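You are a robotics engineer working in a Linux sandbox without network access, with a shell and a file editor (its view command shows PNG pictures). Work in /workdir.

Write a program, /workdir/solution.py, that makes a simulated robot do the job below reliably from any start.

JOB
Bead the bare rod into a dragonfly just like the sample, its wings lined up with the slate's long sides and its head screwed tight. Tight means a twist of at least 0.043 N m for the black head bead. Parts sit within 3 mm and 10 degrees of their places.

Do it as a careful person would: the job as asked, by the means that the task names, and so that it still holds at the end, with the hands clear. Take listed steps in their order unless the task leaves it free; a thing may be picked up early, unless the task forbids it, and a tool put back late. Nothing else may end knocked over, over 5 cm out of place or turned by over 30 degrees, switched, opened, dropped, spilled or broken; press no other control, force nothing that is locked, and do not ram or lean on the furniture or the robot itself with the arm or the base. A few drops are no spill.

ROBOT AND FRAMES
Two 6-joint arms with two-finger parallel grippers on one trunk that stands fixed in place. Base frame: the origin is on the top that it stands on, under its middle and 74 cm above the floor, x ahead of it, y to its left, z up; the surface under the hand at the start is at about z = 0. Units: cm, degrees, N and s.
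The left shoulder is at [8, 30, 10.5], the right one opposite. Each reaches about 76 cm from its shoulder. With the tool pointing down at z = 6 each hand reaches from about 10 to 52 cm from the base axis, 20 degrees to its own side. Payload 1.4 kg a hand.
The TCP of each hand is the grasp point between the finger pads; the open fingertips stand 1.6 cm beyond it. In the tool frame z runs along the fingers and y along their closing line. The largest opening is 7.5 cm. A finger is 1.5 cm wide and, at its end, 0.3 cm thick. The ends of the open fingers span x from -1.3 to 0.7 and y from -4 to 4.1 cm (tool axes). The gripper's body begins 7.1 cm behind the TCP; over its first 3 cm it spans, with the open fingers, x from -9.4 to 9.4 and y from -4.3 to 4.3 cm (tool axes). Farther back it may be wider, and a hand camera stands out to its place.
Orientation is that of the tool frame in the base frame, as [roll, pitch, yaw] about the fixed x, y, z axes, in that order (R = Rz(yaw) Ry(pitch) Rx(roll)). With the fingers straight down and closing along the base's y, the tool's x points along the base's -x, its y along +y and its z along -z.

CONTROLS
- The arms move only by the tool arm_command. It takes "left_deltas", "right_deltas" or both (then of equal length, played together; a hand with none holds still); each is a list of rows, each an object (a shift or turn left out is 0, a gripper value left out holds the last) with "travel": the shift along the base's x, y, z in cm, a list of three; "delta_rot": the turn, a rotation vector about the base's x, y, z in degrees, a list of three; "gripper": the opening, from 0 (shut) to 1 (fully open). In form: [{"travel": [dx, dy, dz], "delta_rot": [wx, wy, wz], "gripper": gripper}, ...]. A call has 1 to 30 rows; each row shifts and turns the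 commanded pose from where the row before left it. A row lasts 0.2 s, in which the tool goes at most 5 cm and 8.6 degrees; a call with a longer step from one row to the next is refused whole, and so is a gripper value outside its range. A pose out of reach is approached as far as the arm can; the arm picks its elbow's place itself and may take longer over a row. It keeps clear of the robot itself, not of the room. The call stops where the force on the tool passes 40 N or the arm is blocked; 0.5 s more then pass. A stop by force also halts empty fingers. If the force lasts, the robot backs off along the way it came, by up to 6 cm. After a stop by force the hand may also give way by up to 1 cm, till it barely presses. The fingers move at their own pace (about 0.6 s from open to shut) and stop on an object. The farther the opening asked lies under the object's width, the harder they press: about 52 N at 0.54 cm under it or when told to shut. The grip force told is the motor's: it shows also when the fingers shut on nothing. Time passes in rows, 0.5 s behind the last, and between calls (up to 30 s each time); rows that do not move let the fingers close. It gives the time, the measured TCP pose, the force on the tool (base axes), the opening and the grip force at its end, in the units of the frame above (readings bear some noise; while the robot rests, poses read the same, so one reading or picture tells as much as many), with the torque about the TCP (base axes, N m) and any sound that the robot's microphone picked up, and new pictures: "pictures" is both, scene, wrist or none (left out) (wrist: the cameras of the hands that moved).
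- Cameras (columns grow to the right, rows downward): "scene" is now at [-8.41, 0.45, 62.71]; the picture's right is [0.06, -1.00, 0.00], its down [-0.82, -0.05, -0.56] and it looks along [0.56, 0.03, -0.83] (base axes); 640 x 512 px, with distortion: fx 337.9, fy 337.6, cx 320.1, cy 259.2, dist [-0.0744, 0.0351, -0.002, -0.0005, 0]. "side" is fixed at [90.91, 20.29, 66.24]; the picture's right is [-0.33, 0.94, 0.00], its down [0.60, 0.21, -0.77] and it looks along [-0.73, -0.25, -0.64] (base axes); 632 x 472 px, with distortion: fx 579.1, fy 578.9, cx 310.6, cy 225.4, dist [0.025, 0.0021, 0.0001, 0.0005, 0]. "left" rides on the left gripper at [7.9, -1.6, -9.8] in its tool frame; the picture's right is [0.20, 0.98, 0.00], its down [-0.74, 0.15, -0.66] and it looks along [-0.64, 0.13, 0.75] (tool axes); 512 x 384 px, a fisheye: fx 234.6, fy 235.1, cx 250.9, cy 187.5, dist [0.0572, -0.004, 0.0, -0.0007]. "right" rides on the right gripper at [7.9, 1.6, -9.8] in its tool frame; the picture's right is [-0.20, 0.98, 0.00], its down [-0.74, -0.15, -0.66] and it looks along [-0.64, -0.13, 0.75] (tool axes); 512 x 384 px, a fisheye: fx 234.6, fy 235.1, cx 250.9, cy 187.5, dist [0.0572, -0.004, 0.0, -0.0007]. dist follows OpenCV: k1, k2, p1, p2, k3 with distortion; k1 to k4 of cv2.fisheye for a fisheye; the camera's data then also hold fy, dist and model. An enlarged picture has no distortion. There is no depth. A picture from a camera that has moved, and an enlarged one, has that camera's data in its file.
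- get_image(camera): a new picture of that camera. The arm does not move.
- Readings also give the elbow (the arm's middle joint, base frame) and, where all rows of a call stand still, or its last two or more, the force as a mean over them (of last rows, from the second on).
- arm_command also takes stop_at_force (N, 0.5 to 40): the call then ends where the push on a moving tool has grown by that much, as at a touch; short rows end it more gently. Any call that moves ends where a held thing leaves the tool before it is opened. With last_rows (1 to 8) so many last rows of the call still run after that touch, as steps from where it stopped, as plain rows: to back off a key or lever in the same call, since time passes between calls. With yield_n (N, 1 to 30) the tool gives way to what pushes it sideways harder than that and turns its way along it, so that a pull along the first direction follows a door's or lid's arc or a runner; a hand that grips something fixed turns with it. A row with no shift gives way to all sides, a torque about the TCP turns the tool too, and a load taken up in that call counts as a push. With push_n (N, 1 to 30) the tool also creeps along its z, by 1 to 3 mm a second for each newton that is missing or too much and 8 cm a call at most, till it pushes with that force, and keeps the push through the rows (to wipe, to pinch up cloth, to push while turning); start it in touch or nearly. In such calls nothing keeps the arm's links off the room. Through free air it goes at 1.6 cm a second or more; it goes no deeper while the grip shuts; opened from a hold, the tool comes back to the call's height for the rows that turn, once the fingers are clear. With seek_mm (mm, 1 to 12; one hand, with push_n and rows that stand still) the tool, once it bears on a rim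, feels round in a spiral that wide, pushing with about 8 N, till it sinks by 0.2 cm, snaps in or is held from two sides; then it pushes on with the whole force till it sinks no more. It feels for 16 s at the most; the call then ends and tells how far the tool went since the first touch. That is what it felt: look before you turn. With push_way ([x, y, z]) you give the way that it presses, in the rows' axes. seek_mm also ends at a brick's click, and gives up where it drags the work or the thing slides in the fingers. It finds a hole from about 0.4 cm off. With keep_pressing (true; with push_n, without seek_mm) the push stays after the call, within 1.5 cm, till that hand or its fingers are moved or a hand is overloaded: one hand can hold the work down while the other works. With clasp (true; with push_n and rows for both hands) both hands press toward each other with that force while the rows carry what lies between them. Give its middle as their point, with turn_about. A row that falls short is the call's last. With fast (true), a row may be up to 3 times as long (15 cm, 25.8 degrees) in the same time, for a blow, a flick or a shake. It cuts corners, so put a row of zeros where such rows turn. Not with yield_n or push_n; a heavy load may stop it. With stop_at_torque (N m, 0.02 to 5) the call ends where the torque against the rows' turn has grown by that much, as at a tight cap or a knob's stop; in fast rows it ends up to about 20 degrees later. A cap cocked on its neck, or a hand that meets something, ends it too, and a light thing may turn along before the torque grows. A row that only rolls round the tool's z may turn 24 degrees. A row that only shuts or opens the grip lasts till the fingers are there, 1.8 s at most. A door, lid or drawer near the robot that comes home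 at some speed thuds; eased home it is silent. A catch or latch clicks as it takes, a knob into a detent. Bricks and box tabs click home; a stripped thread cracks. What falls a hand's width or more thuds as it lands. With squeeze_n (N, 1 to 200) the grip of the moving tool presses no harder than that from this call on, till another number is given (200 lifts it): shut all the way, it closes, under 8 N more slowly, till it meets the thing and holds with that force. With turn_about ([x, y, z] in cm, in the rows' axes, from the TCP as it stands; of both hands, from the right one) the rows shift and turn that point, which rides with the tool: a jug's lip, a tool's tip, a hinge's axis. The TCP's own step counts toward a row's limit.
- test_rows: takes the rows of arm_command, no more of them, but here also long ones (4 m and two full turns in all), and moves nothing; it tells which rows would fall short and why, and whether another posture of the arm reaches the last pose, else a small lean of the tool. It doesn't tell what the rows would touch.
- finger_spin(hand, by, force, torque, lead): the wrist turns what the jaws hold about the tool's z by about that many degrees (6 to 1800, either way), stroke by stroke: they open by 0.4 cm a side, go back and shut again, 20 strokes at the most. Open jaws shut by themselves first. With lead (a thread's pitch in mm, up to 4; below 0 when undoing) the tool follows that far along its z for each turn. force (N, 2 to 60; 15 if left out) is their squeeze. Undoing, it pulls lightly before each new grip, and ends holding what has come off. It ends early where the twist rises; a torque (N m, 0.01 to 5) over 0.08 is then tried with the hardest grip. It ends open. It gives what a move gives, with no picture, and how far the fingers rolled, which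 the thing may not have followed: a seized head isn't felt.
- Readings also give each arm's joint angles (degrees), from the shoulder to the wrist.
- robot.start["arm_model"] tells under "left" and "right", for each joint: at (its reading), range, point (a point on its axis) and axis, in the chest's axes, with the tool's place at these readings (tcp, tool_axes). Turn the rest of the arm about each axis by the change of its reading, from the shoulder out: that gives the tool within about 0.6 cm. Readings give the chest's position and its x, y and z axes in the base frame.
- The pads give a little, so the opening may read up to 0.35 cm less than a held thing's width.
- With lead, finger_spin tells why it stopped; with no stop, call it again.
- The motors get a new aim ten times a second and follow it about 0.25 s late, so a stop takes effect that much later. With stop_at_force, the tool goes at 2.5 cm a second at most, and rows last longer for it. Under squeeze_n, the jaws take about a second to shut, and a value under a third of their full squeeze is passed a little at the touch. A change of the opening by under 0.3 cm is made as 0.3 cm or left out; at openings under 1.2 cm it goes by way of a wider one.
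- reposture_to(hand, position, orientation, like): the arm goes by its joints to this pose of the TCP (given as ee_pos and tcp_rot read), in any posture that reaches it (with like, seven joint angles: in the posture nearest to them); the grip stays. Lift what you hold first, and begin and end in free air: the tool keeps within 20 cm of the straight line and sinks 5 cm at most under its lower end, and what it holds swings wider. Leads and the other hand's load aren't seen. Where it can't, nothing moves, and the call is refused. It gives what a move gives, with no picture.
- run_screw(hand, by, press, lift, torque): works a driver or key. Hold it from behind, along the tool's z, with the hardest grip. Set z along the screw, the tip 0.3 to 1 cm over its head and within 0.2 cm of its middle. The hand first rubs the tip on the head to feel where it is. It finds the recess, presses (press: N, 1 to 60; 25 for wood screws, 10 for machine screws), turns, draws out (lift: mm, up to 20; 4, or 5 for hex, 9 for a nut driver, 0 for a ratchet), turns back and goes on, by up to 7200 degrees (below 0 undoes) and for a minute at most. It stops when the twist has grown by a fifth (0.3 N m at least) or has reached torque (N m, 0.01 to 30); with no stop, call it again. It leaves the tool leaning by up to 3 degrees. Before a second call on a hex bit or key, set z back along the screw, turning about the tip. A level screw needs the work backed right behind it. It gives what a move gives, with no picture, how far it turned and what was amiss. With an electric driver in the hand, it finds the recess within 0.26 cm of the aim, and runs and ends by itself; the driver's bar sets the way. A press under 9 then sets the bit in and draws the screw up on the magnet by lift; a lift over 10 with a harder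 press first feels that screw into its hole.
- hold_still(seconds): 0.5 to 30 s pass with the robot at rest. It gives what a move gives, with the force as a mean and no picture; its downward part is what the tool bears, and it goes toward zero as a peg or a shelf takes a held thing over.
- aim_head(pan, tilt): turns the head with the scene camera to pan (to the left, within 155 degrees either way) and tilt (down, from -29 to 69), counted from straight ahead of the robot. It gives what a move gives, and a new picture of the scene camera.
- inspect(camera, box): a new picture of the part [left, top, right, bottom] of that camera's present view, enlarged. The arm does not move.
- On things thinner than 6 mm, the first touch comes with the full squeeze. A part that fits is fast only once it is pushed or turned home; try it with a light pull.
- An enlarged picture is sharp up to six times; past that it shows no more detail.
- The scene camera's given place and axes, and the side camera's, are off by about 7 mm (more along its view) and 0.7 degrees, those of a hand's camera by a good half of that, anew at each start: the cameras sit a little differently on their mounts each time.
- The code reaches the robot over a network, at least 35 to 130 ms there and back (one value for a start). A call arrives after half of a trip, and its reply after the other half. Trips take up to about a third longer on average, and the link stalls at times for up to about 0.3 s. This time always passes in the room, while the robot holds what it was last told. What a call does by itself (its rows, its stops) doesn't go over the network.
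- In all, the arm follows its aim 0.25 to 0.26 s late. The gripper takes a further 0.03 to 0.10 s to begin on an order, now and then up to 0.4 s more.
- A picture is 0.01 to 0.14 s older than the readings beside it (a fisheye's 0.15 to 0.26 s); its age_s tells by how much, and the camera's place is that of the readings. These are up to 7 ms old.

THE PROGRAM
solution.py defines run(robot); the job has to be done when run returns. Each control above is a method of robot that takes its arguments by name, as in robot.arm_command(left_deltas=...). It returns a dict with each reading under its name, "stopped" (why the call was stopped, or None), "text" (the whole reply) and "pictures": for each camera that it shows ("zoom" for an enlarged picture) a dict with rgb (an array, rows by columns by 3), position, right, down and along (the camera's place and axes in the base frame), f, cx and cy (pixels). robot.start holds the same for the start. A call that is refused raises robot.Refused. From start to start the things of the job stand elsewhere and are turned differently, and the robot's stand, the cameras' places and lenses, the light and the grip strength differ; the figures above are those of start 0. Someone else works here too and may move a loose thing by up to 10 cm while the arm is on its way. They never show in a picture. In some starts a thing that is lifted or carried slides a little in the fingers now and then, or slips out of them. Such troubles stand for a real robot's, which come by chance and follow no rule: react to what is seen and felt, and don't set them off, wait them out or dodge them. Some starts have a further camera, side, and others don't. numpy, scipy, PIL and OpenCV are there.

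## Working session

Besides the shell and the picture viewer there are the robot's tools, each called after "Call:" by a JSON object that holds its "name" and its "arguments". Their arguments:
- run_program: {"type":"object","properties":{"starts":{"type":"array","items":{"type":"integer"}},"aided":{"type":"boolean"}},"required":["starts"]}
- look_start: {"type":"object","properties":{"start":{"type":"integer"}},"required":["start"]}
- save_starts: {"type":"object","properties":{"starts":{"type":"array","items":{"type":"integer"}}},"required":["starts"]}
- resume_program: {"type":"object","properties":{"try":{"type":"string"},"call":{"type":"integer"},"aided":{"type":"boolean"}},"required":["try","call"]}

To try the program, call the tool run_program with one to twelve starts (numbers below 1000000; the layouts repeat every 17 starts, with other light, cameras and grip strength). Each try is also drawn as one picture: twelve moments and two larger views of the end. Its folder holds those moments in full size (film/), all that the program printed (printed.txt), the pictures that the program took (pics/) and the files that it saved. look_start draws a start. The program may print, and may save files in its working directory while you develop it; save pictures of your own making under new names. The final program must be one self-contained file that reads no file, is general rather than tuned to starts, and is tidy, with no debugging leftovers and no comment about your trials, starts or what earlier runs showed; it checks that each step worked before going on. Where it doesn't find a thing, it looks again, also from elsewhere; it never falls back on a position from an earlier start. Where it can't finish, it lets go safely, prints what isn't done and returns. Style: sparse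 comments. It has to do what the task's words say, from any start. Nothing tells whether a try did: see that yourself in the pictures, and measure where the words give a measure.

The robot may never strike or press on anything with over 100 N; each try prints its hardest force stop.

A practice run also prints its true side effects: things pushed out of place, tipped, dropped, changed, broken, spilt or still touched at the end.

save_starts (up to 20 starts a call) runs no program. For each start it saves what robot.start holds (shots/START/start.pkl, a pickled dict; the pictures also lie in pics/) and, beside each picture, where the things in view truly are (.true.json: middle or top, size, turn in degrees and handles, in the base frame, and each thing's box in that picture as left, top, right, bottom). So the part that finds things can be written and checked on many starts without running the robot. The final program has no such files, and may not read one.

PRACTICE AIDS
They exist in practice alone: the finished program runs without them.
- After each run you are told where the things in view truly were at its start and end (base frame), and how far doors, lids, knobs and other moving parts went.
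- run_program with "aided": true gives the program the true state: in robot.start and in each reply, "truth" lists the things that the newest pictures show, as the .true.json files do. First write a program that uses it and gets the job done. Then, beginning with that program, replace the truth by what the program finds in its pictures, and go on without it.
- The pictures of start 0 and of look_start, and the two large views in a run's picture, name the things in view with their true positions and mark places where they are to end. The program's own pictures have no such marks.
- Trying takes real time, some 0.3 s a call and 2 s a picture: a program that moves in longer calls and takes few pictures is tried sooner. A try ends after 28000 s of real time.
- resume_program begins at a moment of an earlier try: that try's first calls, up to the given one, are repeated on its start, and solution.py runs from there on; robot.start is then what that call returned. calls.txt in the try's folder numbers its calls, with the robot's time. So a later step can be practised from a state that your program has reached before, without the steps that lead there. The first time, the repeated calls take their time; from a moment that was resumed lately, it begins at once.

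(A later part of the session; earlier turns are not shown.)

View /workdir/v/m0.png

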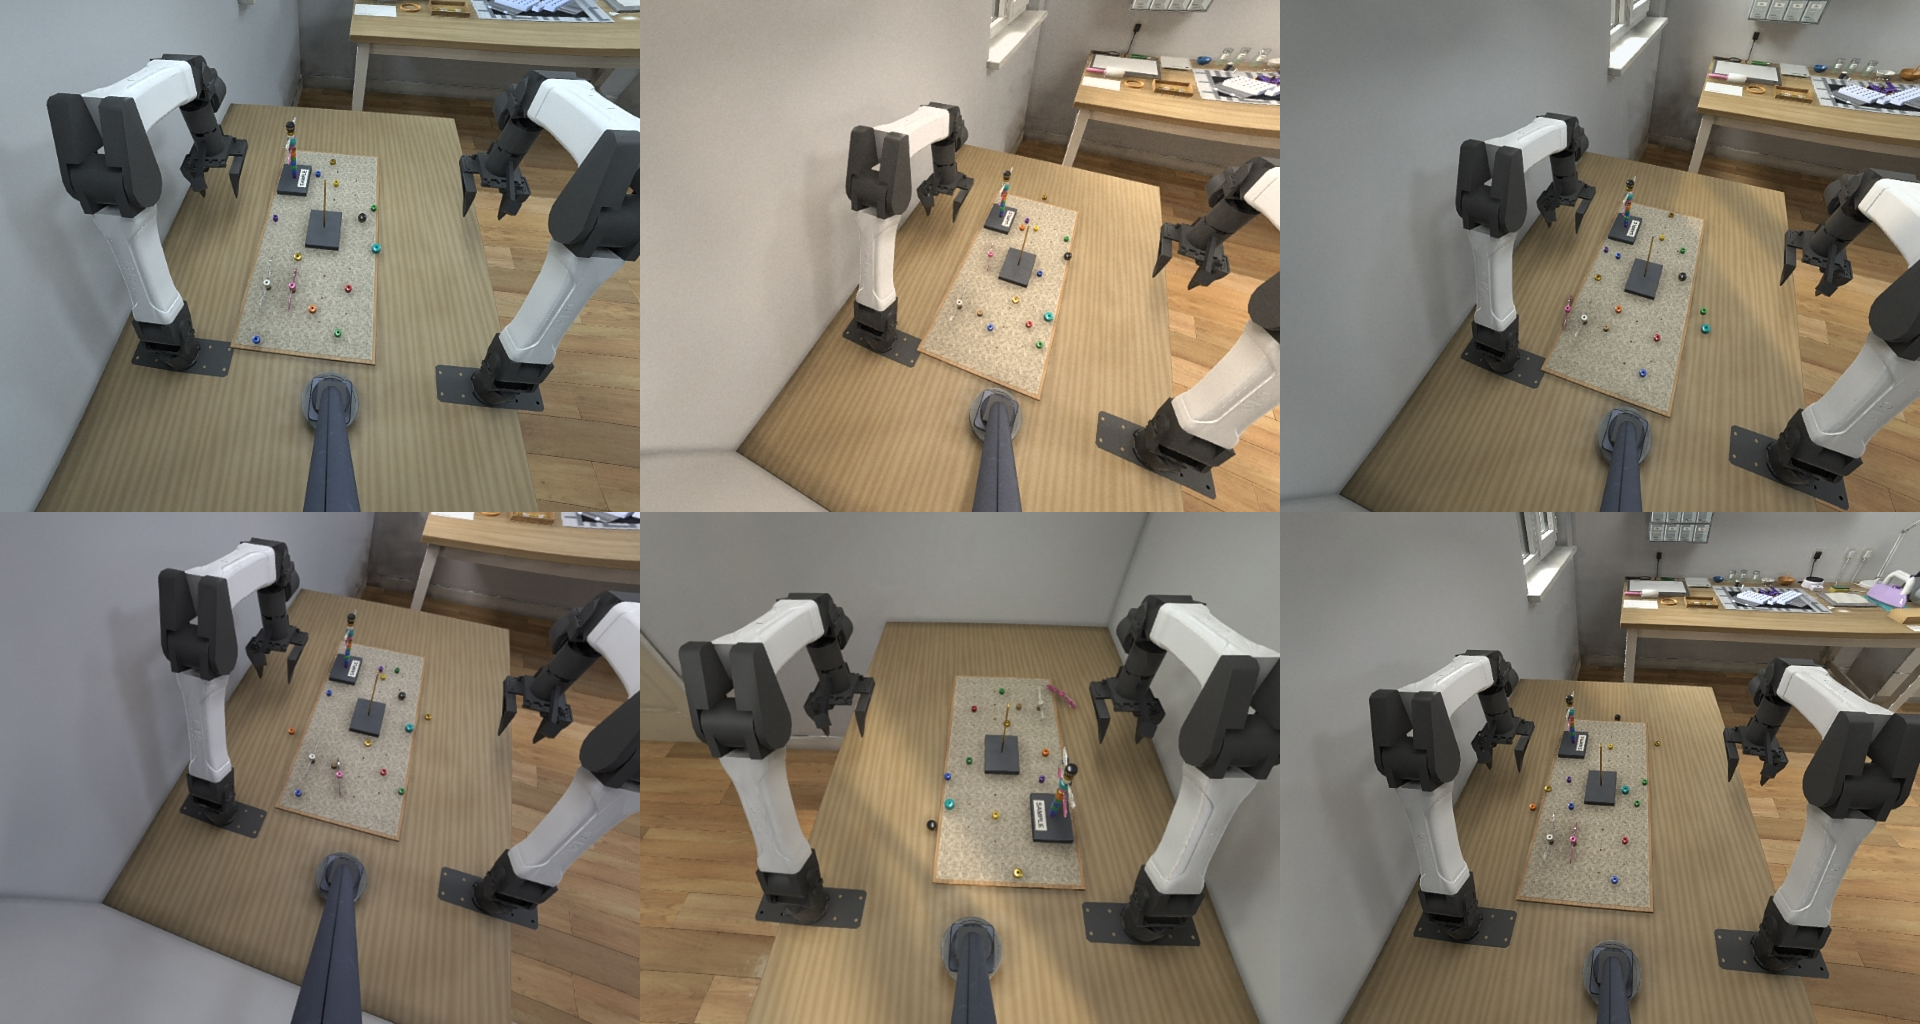

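View /workdir/v/m1.png

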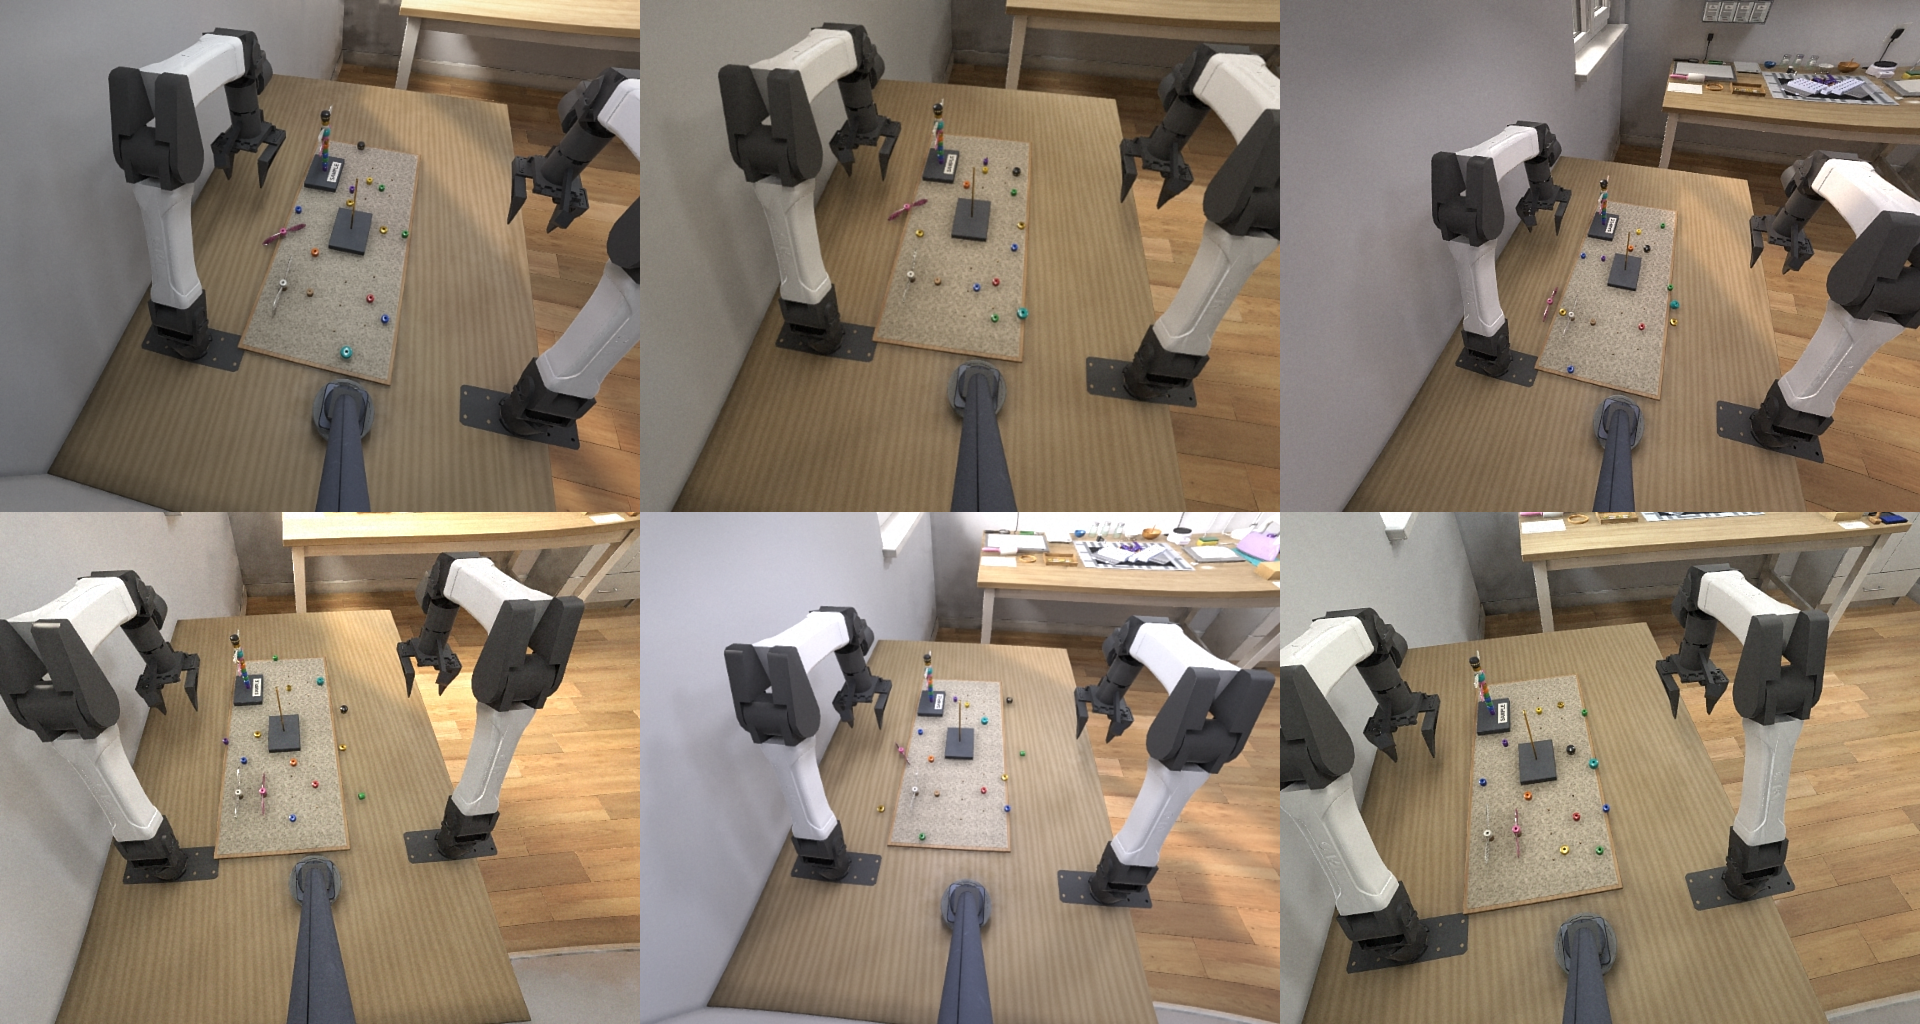

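```bash
cd /workdir; cat > solution.py <<'EOF'
import numpy as np, cv2, time, os, sys
from scipy.spatial.transform import Rotation as Rot

def run(robot):
    print(os.getcwd(), sys.version)
    t0=time.time()
    for box in ([240,125,310,220],[275,190,335,275],[225,270,305,350],[345,185,385,225]):
        r=robot.inspect(camera='scene',box=box)
        p=r['pictures']['zoom']
        print({k:(v.shape if k=='rgb' else v) for k,v in p.items()}, r.keys(), time.time()-t0)
    print(r['text'])
    r=robot.inspect(camera='side',box=[350,330,430,470])
    r=robot.inspect(camera='side',box=[380,225,450,295])
    r=robot.inspect(camera='right',box=[390,140,470,215])
    p=r['pictures']['zoom']
    print({k:(v.shape if k=='rgb' else v) for k,v in p.items()}, r.keys(), time.time()-t0)
    r=robot.arm_command(right_deltas=[{'travel':[0,0,3]}]*4+[{'travel':[0,3,0]}]*7,pictures='both')
    print(r['text'],time.time()-t0)
    r=robot.arm_command(right_deltas=[{'travel':[-0.5,3,0]}]*4+[{'travel':[0,2,0],'gripper':0.2}],pictures='both')
    print(r['text'],time.time()-t0)
    r=robot.inspect(camera='right',box=[200,120,300,220])
    p=r['pictures']['zoom']
    print({k:(v.shape if k=='rgb' else v) for k,v in p.items()}, r.keys(), time.time()-t0)
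    r=robot.inspect(camera='scene',box=[265,120,345,220])
    r=robot.inspect(camera='side',box=[280,130,420,270])
    r=robot.get_image(camera='side')
    print(r.keys(),time.time()-t0)
EOF
```

```text
(no output)
```

Call:
{"name": "run_program", "arguments": {"starts": [0], "aided": true}}

```text
start 0: the program ran to its end; ended at 4 s after 13 calls; force stops 0; side effects: none; picture: runs/002_start0/film.png
truly, at the start (base frame, cm): slate rod stand middle [37.5, 5.5, 9.5], turned 0.0 degrees; purple bead middle [34.8, 16.5, 1.8], turned -140.0 degrees; blue bead middle [30.2, 15.1, 1.7], turned 86.0 degrees; green bead middle [15.2, -8.9, 0.7], turned 28.0 degrees; blue bead middle [20.8, -9.1, 0.7], turned -78.0 degrees; green bead middle [30.1, -5.1, 1.7], turned 141.0 degrees; orange bead middle [28.3, 9.4, 1.7], turned -74.0 degrees; gold spacer bead middle [30.6, 23.4, 0.5], turned 61.0 degrees; pink wing pair middle [20.5, 10.5, 2.4], turned 0.0 degrees; large teal bead middle [11.3, 6.5, 1.8], turned 95.0 degrees; white wing pair middle [20.5, 16.0, 3.5], turned 0.0 degrees; gold spacer bead middle [57.0, -9.4, 0.5], turned -136.0 degrees; black head bead middle [49.8, -7.9, 2.0], turned 129.0 degrees; sample dragonfly middle [54.0, 15.5, 10.2], turned 0.0 degrees; cream bead board middle [37.5, 6.5, 1.5], turned 0.0 degrees; yellow bead middle [54.0, 4.0, 1.7], turned 0.0 degrees
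truly, at the end (base frame, cm): slate rod stand middle [37.5, 5.5, 9.5], turned 0.0 degrees; purple bead middle [34.8, 16.5, 1.8], turned -140.0 degrees; blue bead middle [30.2, 15.1, 1.7], turned 86.0 degrees; green bead middle [15.2, -8.9, 0.7], turned 28.0 degrees; blue bead middle [20.8, -9.1, 0.7], turned -78.0 degrees; green bead middle [30.1, -5.1, 1.7], turned 141.0 degrees; orange bead middle [28.3, 9.4, 1.7], turned -74.0 degrees; gold spacer bead middle [30.6, 23.4, 0.5], turned 61.0 degrees; pink wing pair middle [20.5, 10.5, 2.4], turned 0.0 degrees; large teal bead middle [11.3, 6.5, 1.8], turned 95.0 degrees; white wing pair middle [20.5, 16.0, 3.5], turned 0.0 degrees; gold spacer bead middle [57.0, -9.4, 0.5], turned -136.0 degrees; black head bead middle [49.8, -7.9, 2.0], turned 129.0 degrees; sample dragonfly middle [54.0, 15.5, 10.2], turned 0.0 degrees; red bead middle [22.0, -1.5, 1.7], turned 0.0 degrees; cream bead board middle [37.5, 6.5, 1.5], turned 0.0 degrees
: array([0.2101, 0.9777, 0.0085]), 'down': array([ 0.7502, -0.1668,  0.6399]), 'along': array([ 0.6269, -0.128 , -0.7685]), 'f': 837.6, 'cx': -551.8, 'cy': 305.1, 'age_s': 0.202, 'rgb': (512, 512, 3)} dict_keys(['stopped', 'text', '3.57 times; it has an f, cx and cy of its own', 'truth', 'pictures']) 6.851771116256714
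time_s: 1.3
left_ee_pos: [39.75, 29.39, 11.45]
left_tcp_rot: [-179.3, -0.7, -179.9]
left_wrist_force: [-0.3, -0.7, 0.2]
left_wrist_torque: [0.01, -0.01, 0.01]
left_width: 7.5
left_gripper_force: 0.0
left_joint angles: [0.6, 25.2, 0.0, 76.2, 79.3, 89.3, 0.8]
left_elbow: [19.18, 29.9, 34.39]
right_ee_pos: [40.18, -29.42, 14.84]
right_tcp_rot: [179.3, 0.5, 179.7]
right_wrist_force: [-2.6, 0.4, -1.3]
right_wrist_torque: [0.01, -0.01, -0.01]
right_width: 7.5
right_gripper_force: 0.0
right_joint angles: [0.5, 26.0, 0.0, 67.1, 86.4, 89.3, 0.9]
right_elbow: [19.62, -29.9, 34.21]
right hand out of reach, approached as far as the arm can: row 1 (row 1: joint 4 at its end (1 is at the shoulder); short by 0.4 cm and 0.0 degrees)
right joints allow a turn about the tool's z of: [120.0, -120.0]
chest position: [-0.01, 0.0, 10.5]
chest axes: [[1.0, 0.0, 0.0], [0.0, 1.0, 0.0], [0.0, 0.0, 1.0]]
head pan, tilt: [3.4, 55.7] 9.883026838302612
time_s: 3.4
left_ee_pos: [39.75, 29.39, 11.45]
left_tcp_rot: [-179.3, -0.7, -179.9]
left_wrist_force: [0.1, 0.5, 0.2]
left_wrist_torque: [-0.01, -0.03, -0.03]
left_width: 7.5
left_gripper_force: 0.1
left_joint angles: [0.6, 25.2, 0.0, 76.2, 79.3, 89.3, 0.8]
left_elbow: [19.18, 29.9, 34.39]
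right_ee_pos: [37.56, -15.58, 14.98]
right_tcp_rot: [179.0, -0.2, -179.9]
right_wrist_force: [-5.6, -2.1, -3.3]
right_wrist_torque: [0.01, -0.04, 0.07]
right_width: 1.52
right_gripper_force: 0.0
right_joint angles: [21.5, 26.9, 0.0, 65.6, 87.4, 89.0, 21.4]
right_elbow: [18.99, -24.9, 34.01]
right joints allow a turn about the tool's z of: [100.0, 0.0]
chest position: [-0.01, 0.0, 10.5]
chest axes: [[1.0, 0.0, 0.0], [0.0, 1.0, 0.0], [0.0, 0.0, 1.0]]
head pan, tilt: [3.4, 55.7] 14.10280179977417
{'position': array([ 29.72, -14.12,  24.84]), 'right': array([0.2026, 0.9791, 0.0169]), 'down': array([ 0.7408, -0.1645,  0.6512]), 'along': array([ 0.6404, -0.1195, -0.7587]), 'f': 1158.3, 'cx': 260.4, 'cy': 346.9, 'age_s': 0.195, 'rgb': (512, 512, 3)} dict_keys(['stopped', 'text', '4.94 times; it has an f, cx and cy of its own', 'truth', 'pictures']) 14.997146129608154
dict_keys(['stopped', 'text', 'taken', 'truth', 'pictures']) 17.42840075492859
```

```bash
cd /workdir; ls -R runs/002_start0; cat runs/002_start0/printed.txt | head -20; cat runs/002_start0/calls.txt; cat > mont.py <<'EOF'
import sys,glob
from PIL import Image, ImageDraw
def mont(files,out,cols=3,size=512):
    rows=(len(files)+cols-1)//cols
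    W=Image.new('RGB',(size*cols,size*rows))
    for i,f in enumerate(files):
        im=Image.open(f).convert('RGB'); s=size/max(im.size); im=im.resize((int(im.size[0]*s),int(im.size[1]*s)),Image.BICUBIC)
        ImageDraw.Draw(im).text((3,3),'/'.join(f.split('/')[-3:]),fill=(255,255,0))
        W.paste(im,(size*(i%cols),size*(i//cols)))
    W.save(out)
if __name__=='__main__':
    mont(sys.argv[3:],'v/m.png',int(sys.argv[1]),int(sys.argv[2]))
EOF
python3 mont.py 4 480 runs/002_start0/pics/*zoom*.png
```

```text
runs/002_start0:
calls.txt
film
film.png
pics
printed.txt
solution.py

runs/002_start0/film:
00_0s.png
01_0s.png
02_1s.png
03_1s.png
04_1s.png
05_1s.png
06_3s.png
07_3s.png
08_3s.png
09_3s.png
10_4s.png
11_4s.png

runs/002_start0/pics:
000_left.json
000_left.png
000_right.json
000_right.png
000_scene.json
000_scene.png
000_side.json
000_side.png
001_zoom.json
001_zoom.png
002_zoom.json
002_zoom.png
003_zoom.json
003_zoom.png
004_zoom.json
004_zoom.png
005_zoom.json
005_zoom.png
006_zoom.json
006_zoom.png
007_zoom.json
007_zoom.png
008_right.json
008_right.png
008_scene.json
008_scene.png
009_right.json
009_right.png
009_scene.json
009_scene.png
010_zoom.json
010_zoom.png
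011_zoom.json
011_zoom.png
012_zoom.json
012_zoom.png
013_side.json
013_side.png
/workdir/runs/002_start0 3.13.15 (main, Aug  5 2026, 12:25:43) [GCC 15.3.0]
{'position': array([-8.41,  0.45, 62.71]), 'right': array([ 0.0595, -0.9982,  0.    ]), 'down': array([-0.8243, -0.0491, -0.5641]), 'along': array([ 0.5631,  0.0335, -0.8257]), 'f': 1789.2, 'cx': 561.4, 'cy': 719.7, 'age_s': 0.035, 'rgb': (512, 640, 3)} dict_keys(['stopped', 'text', '5.30 times; it has an f, cx and cy of its own', 'truth', 'pictures']) 1.4145832061767578
{'position': array([-8.41,  0.45, 62.71]), 'right': array([ 0.0595, -0.9982,  0.    ]), 'down': array([-0.8243, -0.0491, -0.5641]), 'along': array([ 0.5631,  0.0335, -0.8257]), 'f': 2027.7, 'cx': 410.9, 'cy': 416.9, 'age_s': 0.039, 'rgb': (512, 640, 3)} dict_keys(['stopped', 'text', '6.00 times; it has an f, cx and cy of its own', 'truth', 'pictures']) 2.4097108840942383
{'position': array([-8.41,  0.45, 62.71]), 'right': array([ 0.0595, -0.9982,  0.    ]), 'down': array([-0.8243, -0.0491, -0.5641]), 'along': array([ 0.5631,  0.0335, -0.8257]), 'f': 2128.6, 'cx': 670.4, 'cy': -68.0, 'age_s': 0.053, 'rgb': (512, 640, 3)} dict_keys(['stopped', 'text', '6.30 times; it has an f, cx and cy of its own', 'truth', 'pictures']) 3.235121250152588
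{'position': array([-8.41,  0.45, 62.71]), 'right': array([ 0.0595, -0.9982,  0.    ]), 'down': array([-0.8243, -0.0491, -0.5641]), 'along': array([ 0.5631,  0.0335, -0.8257]), 'f': 4288.2, 'cx': -252.5, 'cy': 946.9, 'age_s': 0.046, 'rgb': (512, 640, 3)} dict_keys(['stopped', 'text', '12.69 times; it has an f, cx and cy of its own', 'truth', 'pictures']) 4.173980712890625
12.69 times; it has an f, cx and cy of its own
{'position': array([ 32.16, -27.9 ,  22.18]), 'right': array([0.2101, 0.9777, 0.0085]), 'down': array([ 0.7502, -0.1668,  0.6399]), 'along': array([ 0.6269, -0.128 , -0.7685]), 'f': 837.6, 'cx': -551.8, 'cy': 305.1, 'age_s': 0.202, 'rgb': (512, 512, 3)} dict_keys(['stopped', 'text', '3.57 times; it has an f, cx and cy of its own', 'truth', 'pictures']) 6.851771116256714
time_s: 1.3
left_ee_pos: [39.75, 29.39, 11.45]
left_tcp_rot: [-179.3, -0.7, -179.9]
left_wrist_force: [-0.3, -0.7, 0.2]
left_wrist_torque: [0.01, -0.01, 0.01]
left_width: 7.5
left_gripper_force: 0.0
left_joint angles: [0.6, 25.2, 0.0, 76.2, 79.3, 89.3, 0.8]
left_elbow: [19.18, 29.9, 34.39]
right_ee_pos: [40.18, -29.42, 14.84]
right_tcp_rot: [179.3, 0.5, 179.7]
right_wrist_force: [-2.6, 0.4, -1.3]
right_wrist_torque: [0.01, -0.01, -0.01]
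1 0.1 s inspect
2 0.2 s inspect
3 0.2 s inspect
4 0.3 s inspect
5 0.4 s inspect
6 0.4 s inspect
7 0.5 s inspect
8 1.3 s arm_command
9 3.4 s arm_command
10 3.4 s inspect
11 3.5 s inspect
12 3.6 s inspect
13 3.6 s get_image
```

View /workdir/v/m.png

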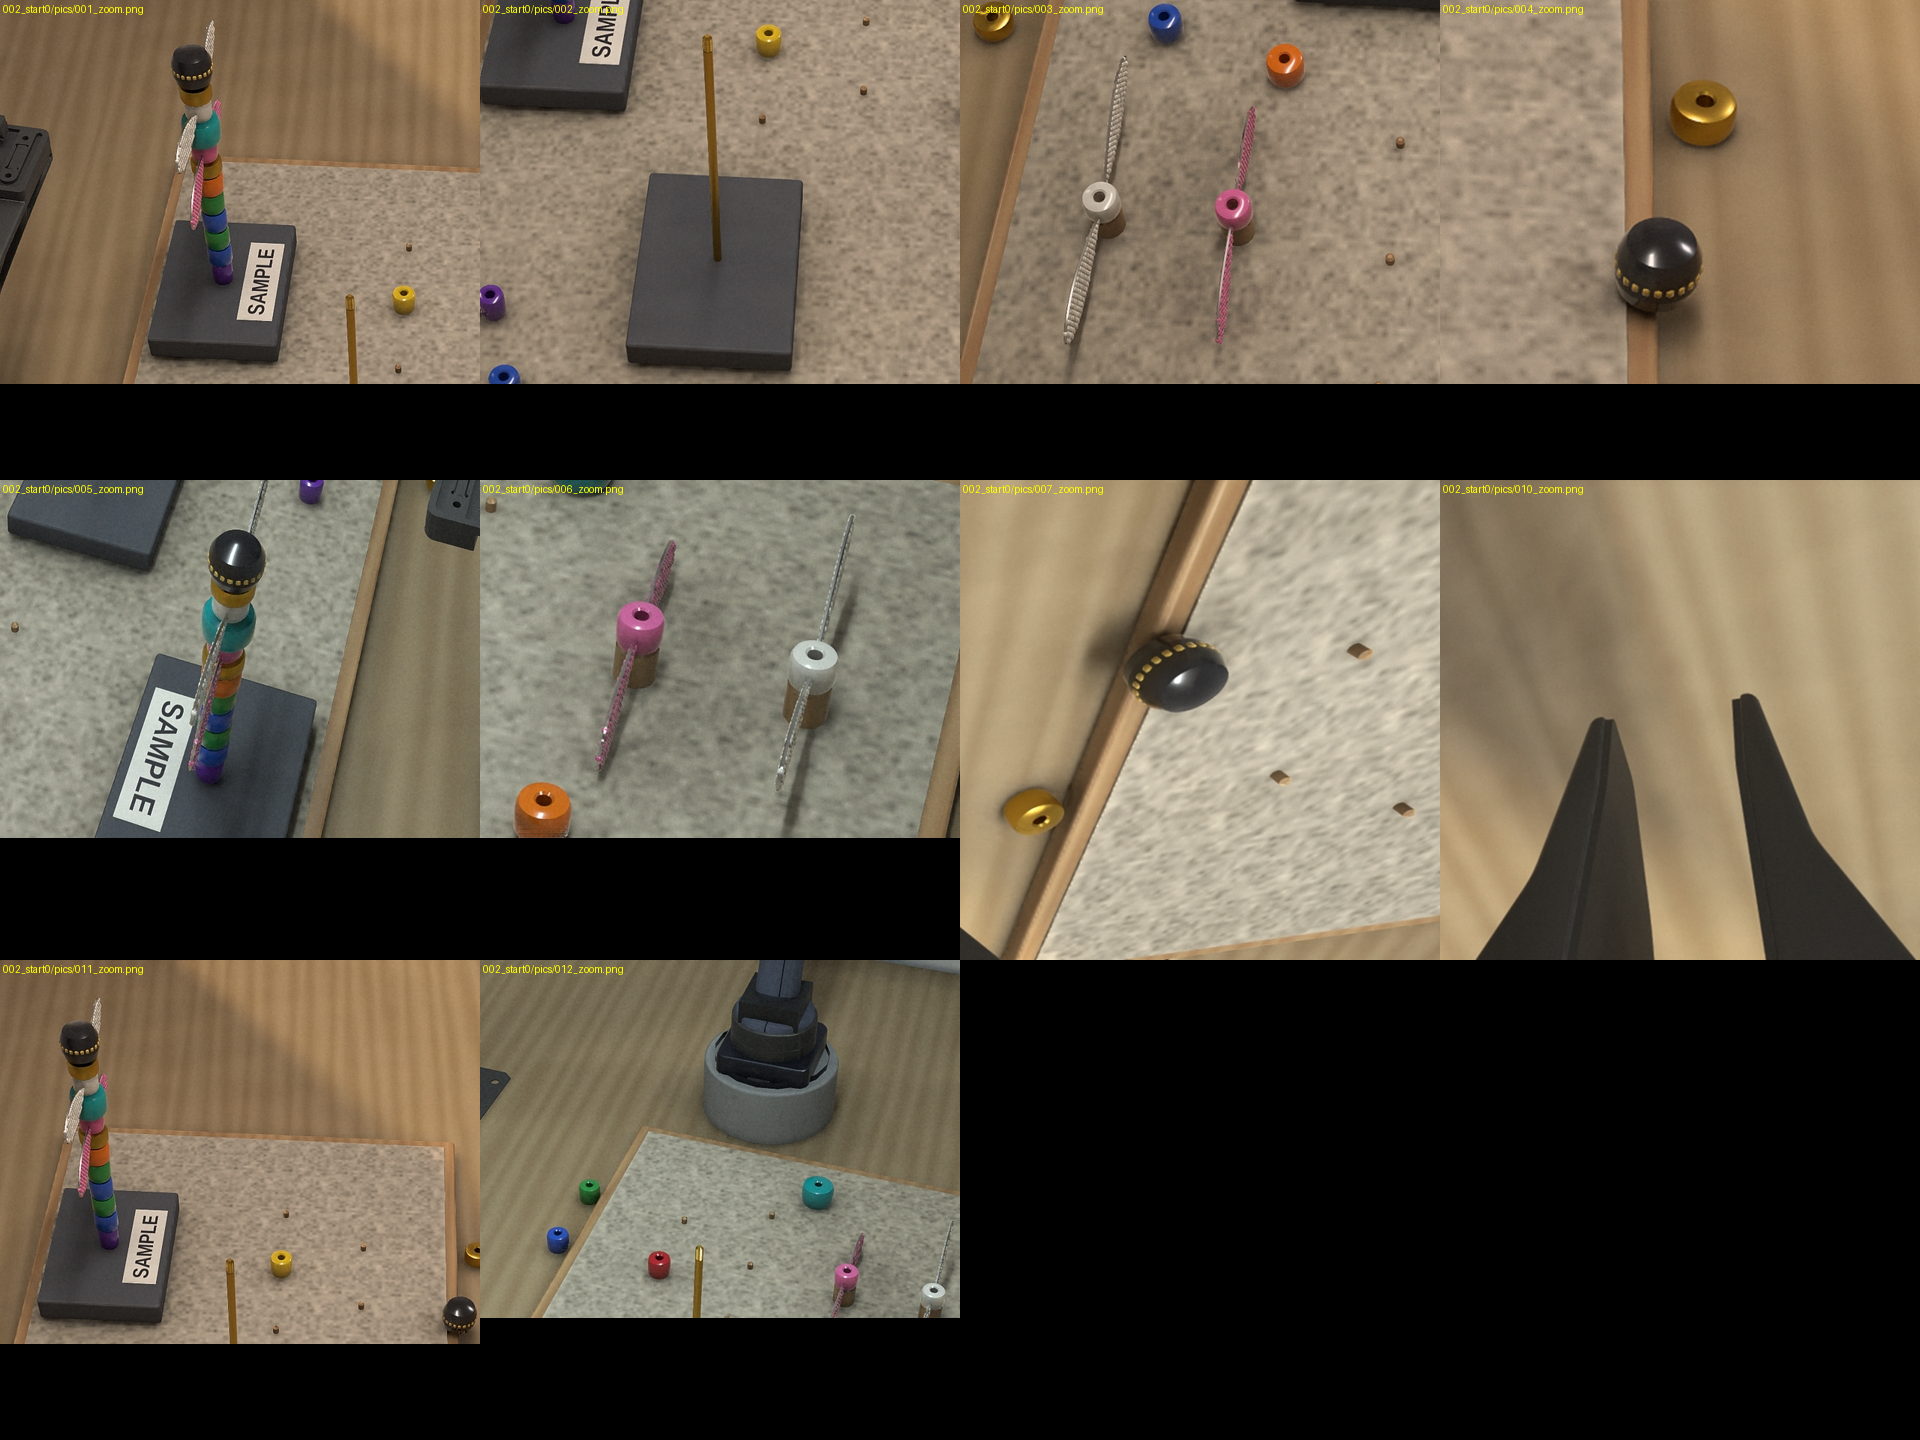

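```bash
cd /workdir; cat > kin0.py <<'EOF'
import pickle, numpy as np
from scipy.spatial.transform import Rotation as Rot
np.set_printoptions(precision=3,suppress=True,linewidth=150)
d=pickle.load(open('shots/0/start.pkl','rb'))
class Kin:
    def __init__(s,m,chest):
        k=[0,1,3,4,5,6]
        s.at=np.array(m['at'])[k]; s.rng=np.array(m['range'])[k]; s.pt=np.array(m['point'])[k]+chest
        s.ax=np.array(m['axis'])[k]; s.ax/=np.linalg.norm(s.ax,axis=1)[:,None]
        s.tcp=np.array(m['tcp'])+chest; s.R=Rot.from_matrix(np.array(m['tool_axes']).T).as_matrix()
    def fk(s,q,full=False):
        R=np.eye(3);t=np.zeros(3);P=[];A=[]
        for i in range(6):
            P.append(R@s.pt[i]+t);A.append(R@s.ax[i])
            Ri=Rot.from_rotvec(s.ax[i]*np.radians(q[i]-s.at[i])).as_matrix()
            t=t+R@(s.pt[i]-Ri@s.pt[i]);R=R@Ri
        if full: return R@s.tcp+t,R@s.R,np.array(P),np.array(A)
        return R@s.tcp+t,R@s.R
    def ik(s,p,R,q0):
        q=np.array(q0,float)
        for it in range(60):
            pp,RR,P,A=s.fk(q,True)
            e=np.r_[p-pp,20*Rot.from_matrix(R@RR.T).as_rotvec()]
            if np.linalg.norm(e)<1e-3:break
            J=np.vstack([np.cross(A,pp-P).T,20*A.T])
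            dq=np.degrees(np.linalg.solve(J.T@J+0.5*np.eye(6),J.T@e))
            q+=dq*min(1,15/np.abs(dq).max())
        return q,np.linalg.norm(e)
K={h:Kin(d['arm_model'][h],np.array(d['chest position'])) for h in('left','right')}
if __name__=='__main__':
    k=K['right']
    for q in ([21.5, 26.9, 65.6, 87.4, 89.0, 21.4],[0,0,90,0,90,0],[0,0,0,0,90,0]):
        p,R,P,A=k.fk(q,True);print(p,Rot.from_matrix(R).as_euler('xyz',degrees=True));print(P);print(A)
    p,R,P,A=K['left'].fk([0,0,90,0,90,0],True);print(p,R,P,A)
    D=np.diag([-1.,1,-1])
    for tilt in (0,10,20,30,45,60,75,90):
      for z in (2,20):
        out=[]
        for r in range(15,86,5):
            R=Rot.from_euler('y',-tilt,degrees=True).as_matrix()@D
            q,e=k.ik(np.array([6+r,-30,z]),R,k.at)
            ok=e<.05 and (q>k.rng[:,0]).all() and (q<k.rng[:,1]).all()
            out.append(f'{r}:{q[3]:.0f}{"" if ok else "x"}' if e<.05 else f'{r}:--')
        print(tilt,z,' '.join(out))
EOF
python3 kin0.py; python3 mont.py 2 900 runs/002_start0/pics/013_side.png runs/002_start0/pics/009_scene.png runs/002_start0/pics/009_right.png runs/002_start0/film/11_4s.png
```

```text
[ 37.513 -15.546  14.968] [ 179.029   -0.267 -179.898]
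[[  5.99  -30.      6.41 ]
 [  7.849 -29.263  10.5  ]
 [ 18.962 -24.889  34.045]
 [ 41.979 -15.824  38.972]
 [ 45.668 -14.372  31.578]
 [ 41.978 -15.76   28.05 ]]
[[ 0.     0.     1.   ]
 [-0.366  0.93   0.   ]
 [-0.366  0.93  -0.   ]
 [-0.366  0.93  -0.   ]
 [-0.93  -0.366 -0.002]
 [-0.005  0.017 -1.   ]]
[ 56.513 -30.002  38.503] [-3.896 89.994 -3.896]
[[  5.99  -30.      6.41 ]
 [  7.99  -29.996  10.5  ]
 [  7.988 -29.998  36.901]
 [ 32.487 -30.     42.901]
 [ 39.887 -30.001  46.853]
 [ 43.409 -30.002  42.905]]
[[ 0.  0.  1.]
 [ 0.  1.  0.]
 [ 0.  1.  0.]
 [ 0.  1.  0.]
 [ 0. -0. -1.]
 [ 1.  0.  0.]]
[  6.386 -30.     85.427] [-0.001 -0.006 -0.002]
[[  5.99  -30.      6.41 ]
 [  7.99  -29.996  10.5  ]
 [  7.988 -29.998  36.901]
 [  1.987 -29.999  61.4  ]
 [ -1.965 -30.     68.801]
 [  1.984 -30.001  72.322]]
[[ 0.  0.  1.]
 [ 0.  1.  0.]
 [ 0.  1.  0.]
 [ 0.  1.  0.]
 [ 1. -0.  0.]
 [-0.  0.  1.]]
[56.525 29.997 38.508] [[ 0.  0.  1.]
 [-0.  1. -0.]
 [-1. -0.  0.]] [[ 5.99  30.     6.41 ]
 [ 7.99  30.    10.5  ]
 [ 7.989 29.995 36.902]
 [32.487 30.    42.909]
 [39.888 29.999 46.861]
 [43.418 29.998 42.914]] [[ 0.  0. -1.]
 [ 0.  1.  0.]
 [ 0.  1. -0.]
 [ 0.  1.  0.]
 [ 0. -0.  1.]
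 [-1.  0. -0.]]
0 2 15:52 20:51 25:52 30:55 35:59 40:67 45:79 50:-- 55:-- 60:-- 65:-- 70:-- 75:-- 80:-- 85:--
0 20 15:95x 20:93x 25:93x 30:96x 35:104x 40:-- 45:-- 50:-- 55:-- 60:-- 65:-- 70:-- 75:-- 80:-- 85:--
10 2 15:47 20:43 25:42 30:43 35:46 40:51 45:59 50:74 55:-- 60:-- 65:-- 70:-- 75:-- 80:-- 85:--
10 20 15:89x 20:85 25:84 30:84 35:88x 40:99x 45:-- 50:-- 55:-- 60:-- 65:-- 70:-- 75:-- 80:-- 85:--
20 2 15:43 20:35 25:32 30:31 35:32 40:36 45:41 50:50 55:68 60:-- 65:-- 70:-- 75:-- 80:-- 85:--
20 20 15:82 20:77 25:74 30:73 35:74 40:78 45:92x 50:-- 55:-- 60:-- 65:-- 70:-- 75:-- 80:-- 85:--
30 2 15:41 20:28 25:21 30:18 35:18 40:21 45:25 50:31 55:39 60:-- 65:-- 70:-- 75:-- 80:-- 85:--
30 20 15:76 20:69 25:64 30:61 35:60 40:62 45:66 50:80 55:-- 60:-- 65:-- 70:-- 75:-- 80:-- 85:--
45 2 15:43 20:20 25:5 30:-2 35:-5 40:-4 45:-1 50:3 55:9 60:17 65:32 70:-- 75:-- 80:-- 85:--
45 20 15:66 20:57 25:49 30:44 35:40 40:39 45:39 50:43 55:50 60:-- 65:-- 70:-- 75:-- 80:-- 85:--
60 2 15:57x 20:20x 25:-13 30:-28 35:-33 40:-32 45:-30 50:-26 55:-20 60:-13 65:-4 70:10 75:-- 80:-- 85:--
60 20 15:57 20:45 25:34 30:25 35:19 40:15 45:14 50:15 55:18 60:23 65:38 70:-- 75:-- 80:-- 85:--
75 2 15:82x 20:55x 25:-55x 30:-74x 35:-72 40:-68 45:-62 50:-56 55:-50 60:-43 65:-34 70:-24 75:-6 80:-- 85:--
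75 20 15:48 20:33 25:18 30:5 35:-4 40:-10 45:-13 50:-13 55:-12 60:-8 65:-2 70:10 75:-- 80:-- 85:--
90 2 15:104x 20:109x 25:-16x 30:-155x 35:-124x 40:-108x 45:-97x 50:-88 55:-79 60:-71 65:-61 70:-51 75:-37 80:-- 85:--
90 20 15:41x 20:22x 25:1 30:-18 35:-32 40:-40 45:-43 50:-43 55:-41 60:-37 65:-32 70:-24 75:-8 80:-- 85:--
```

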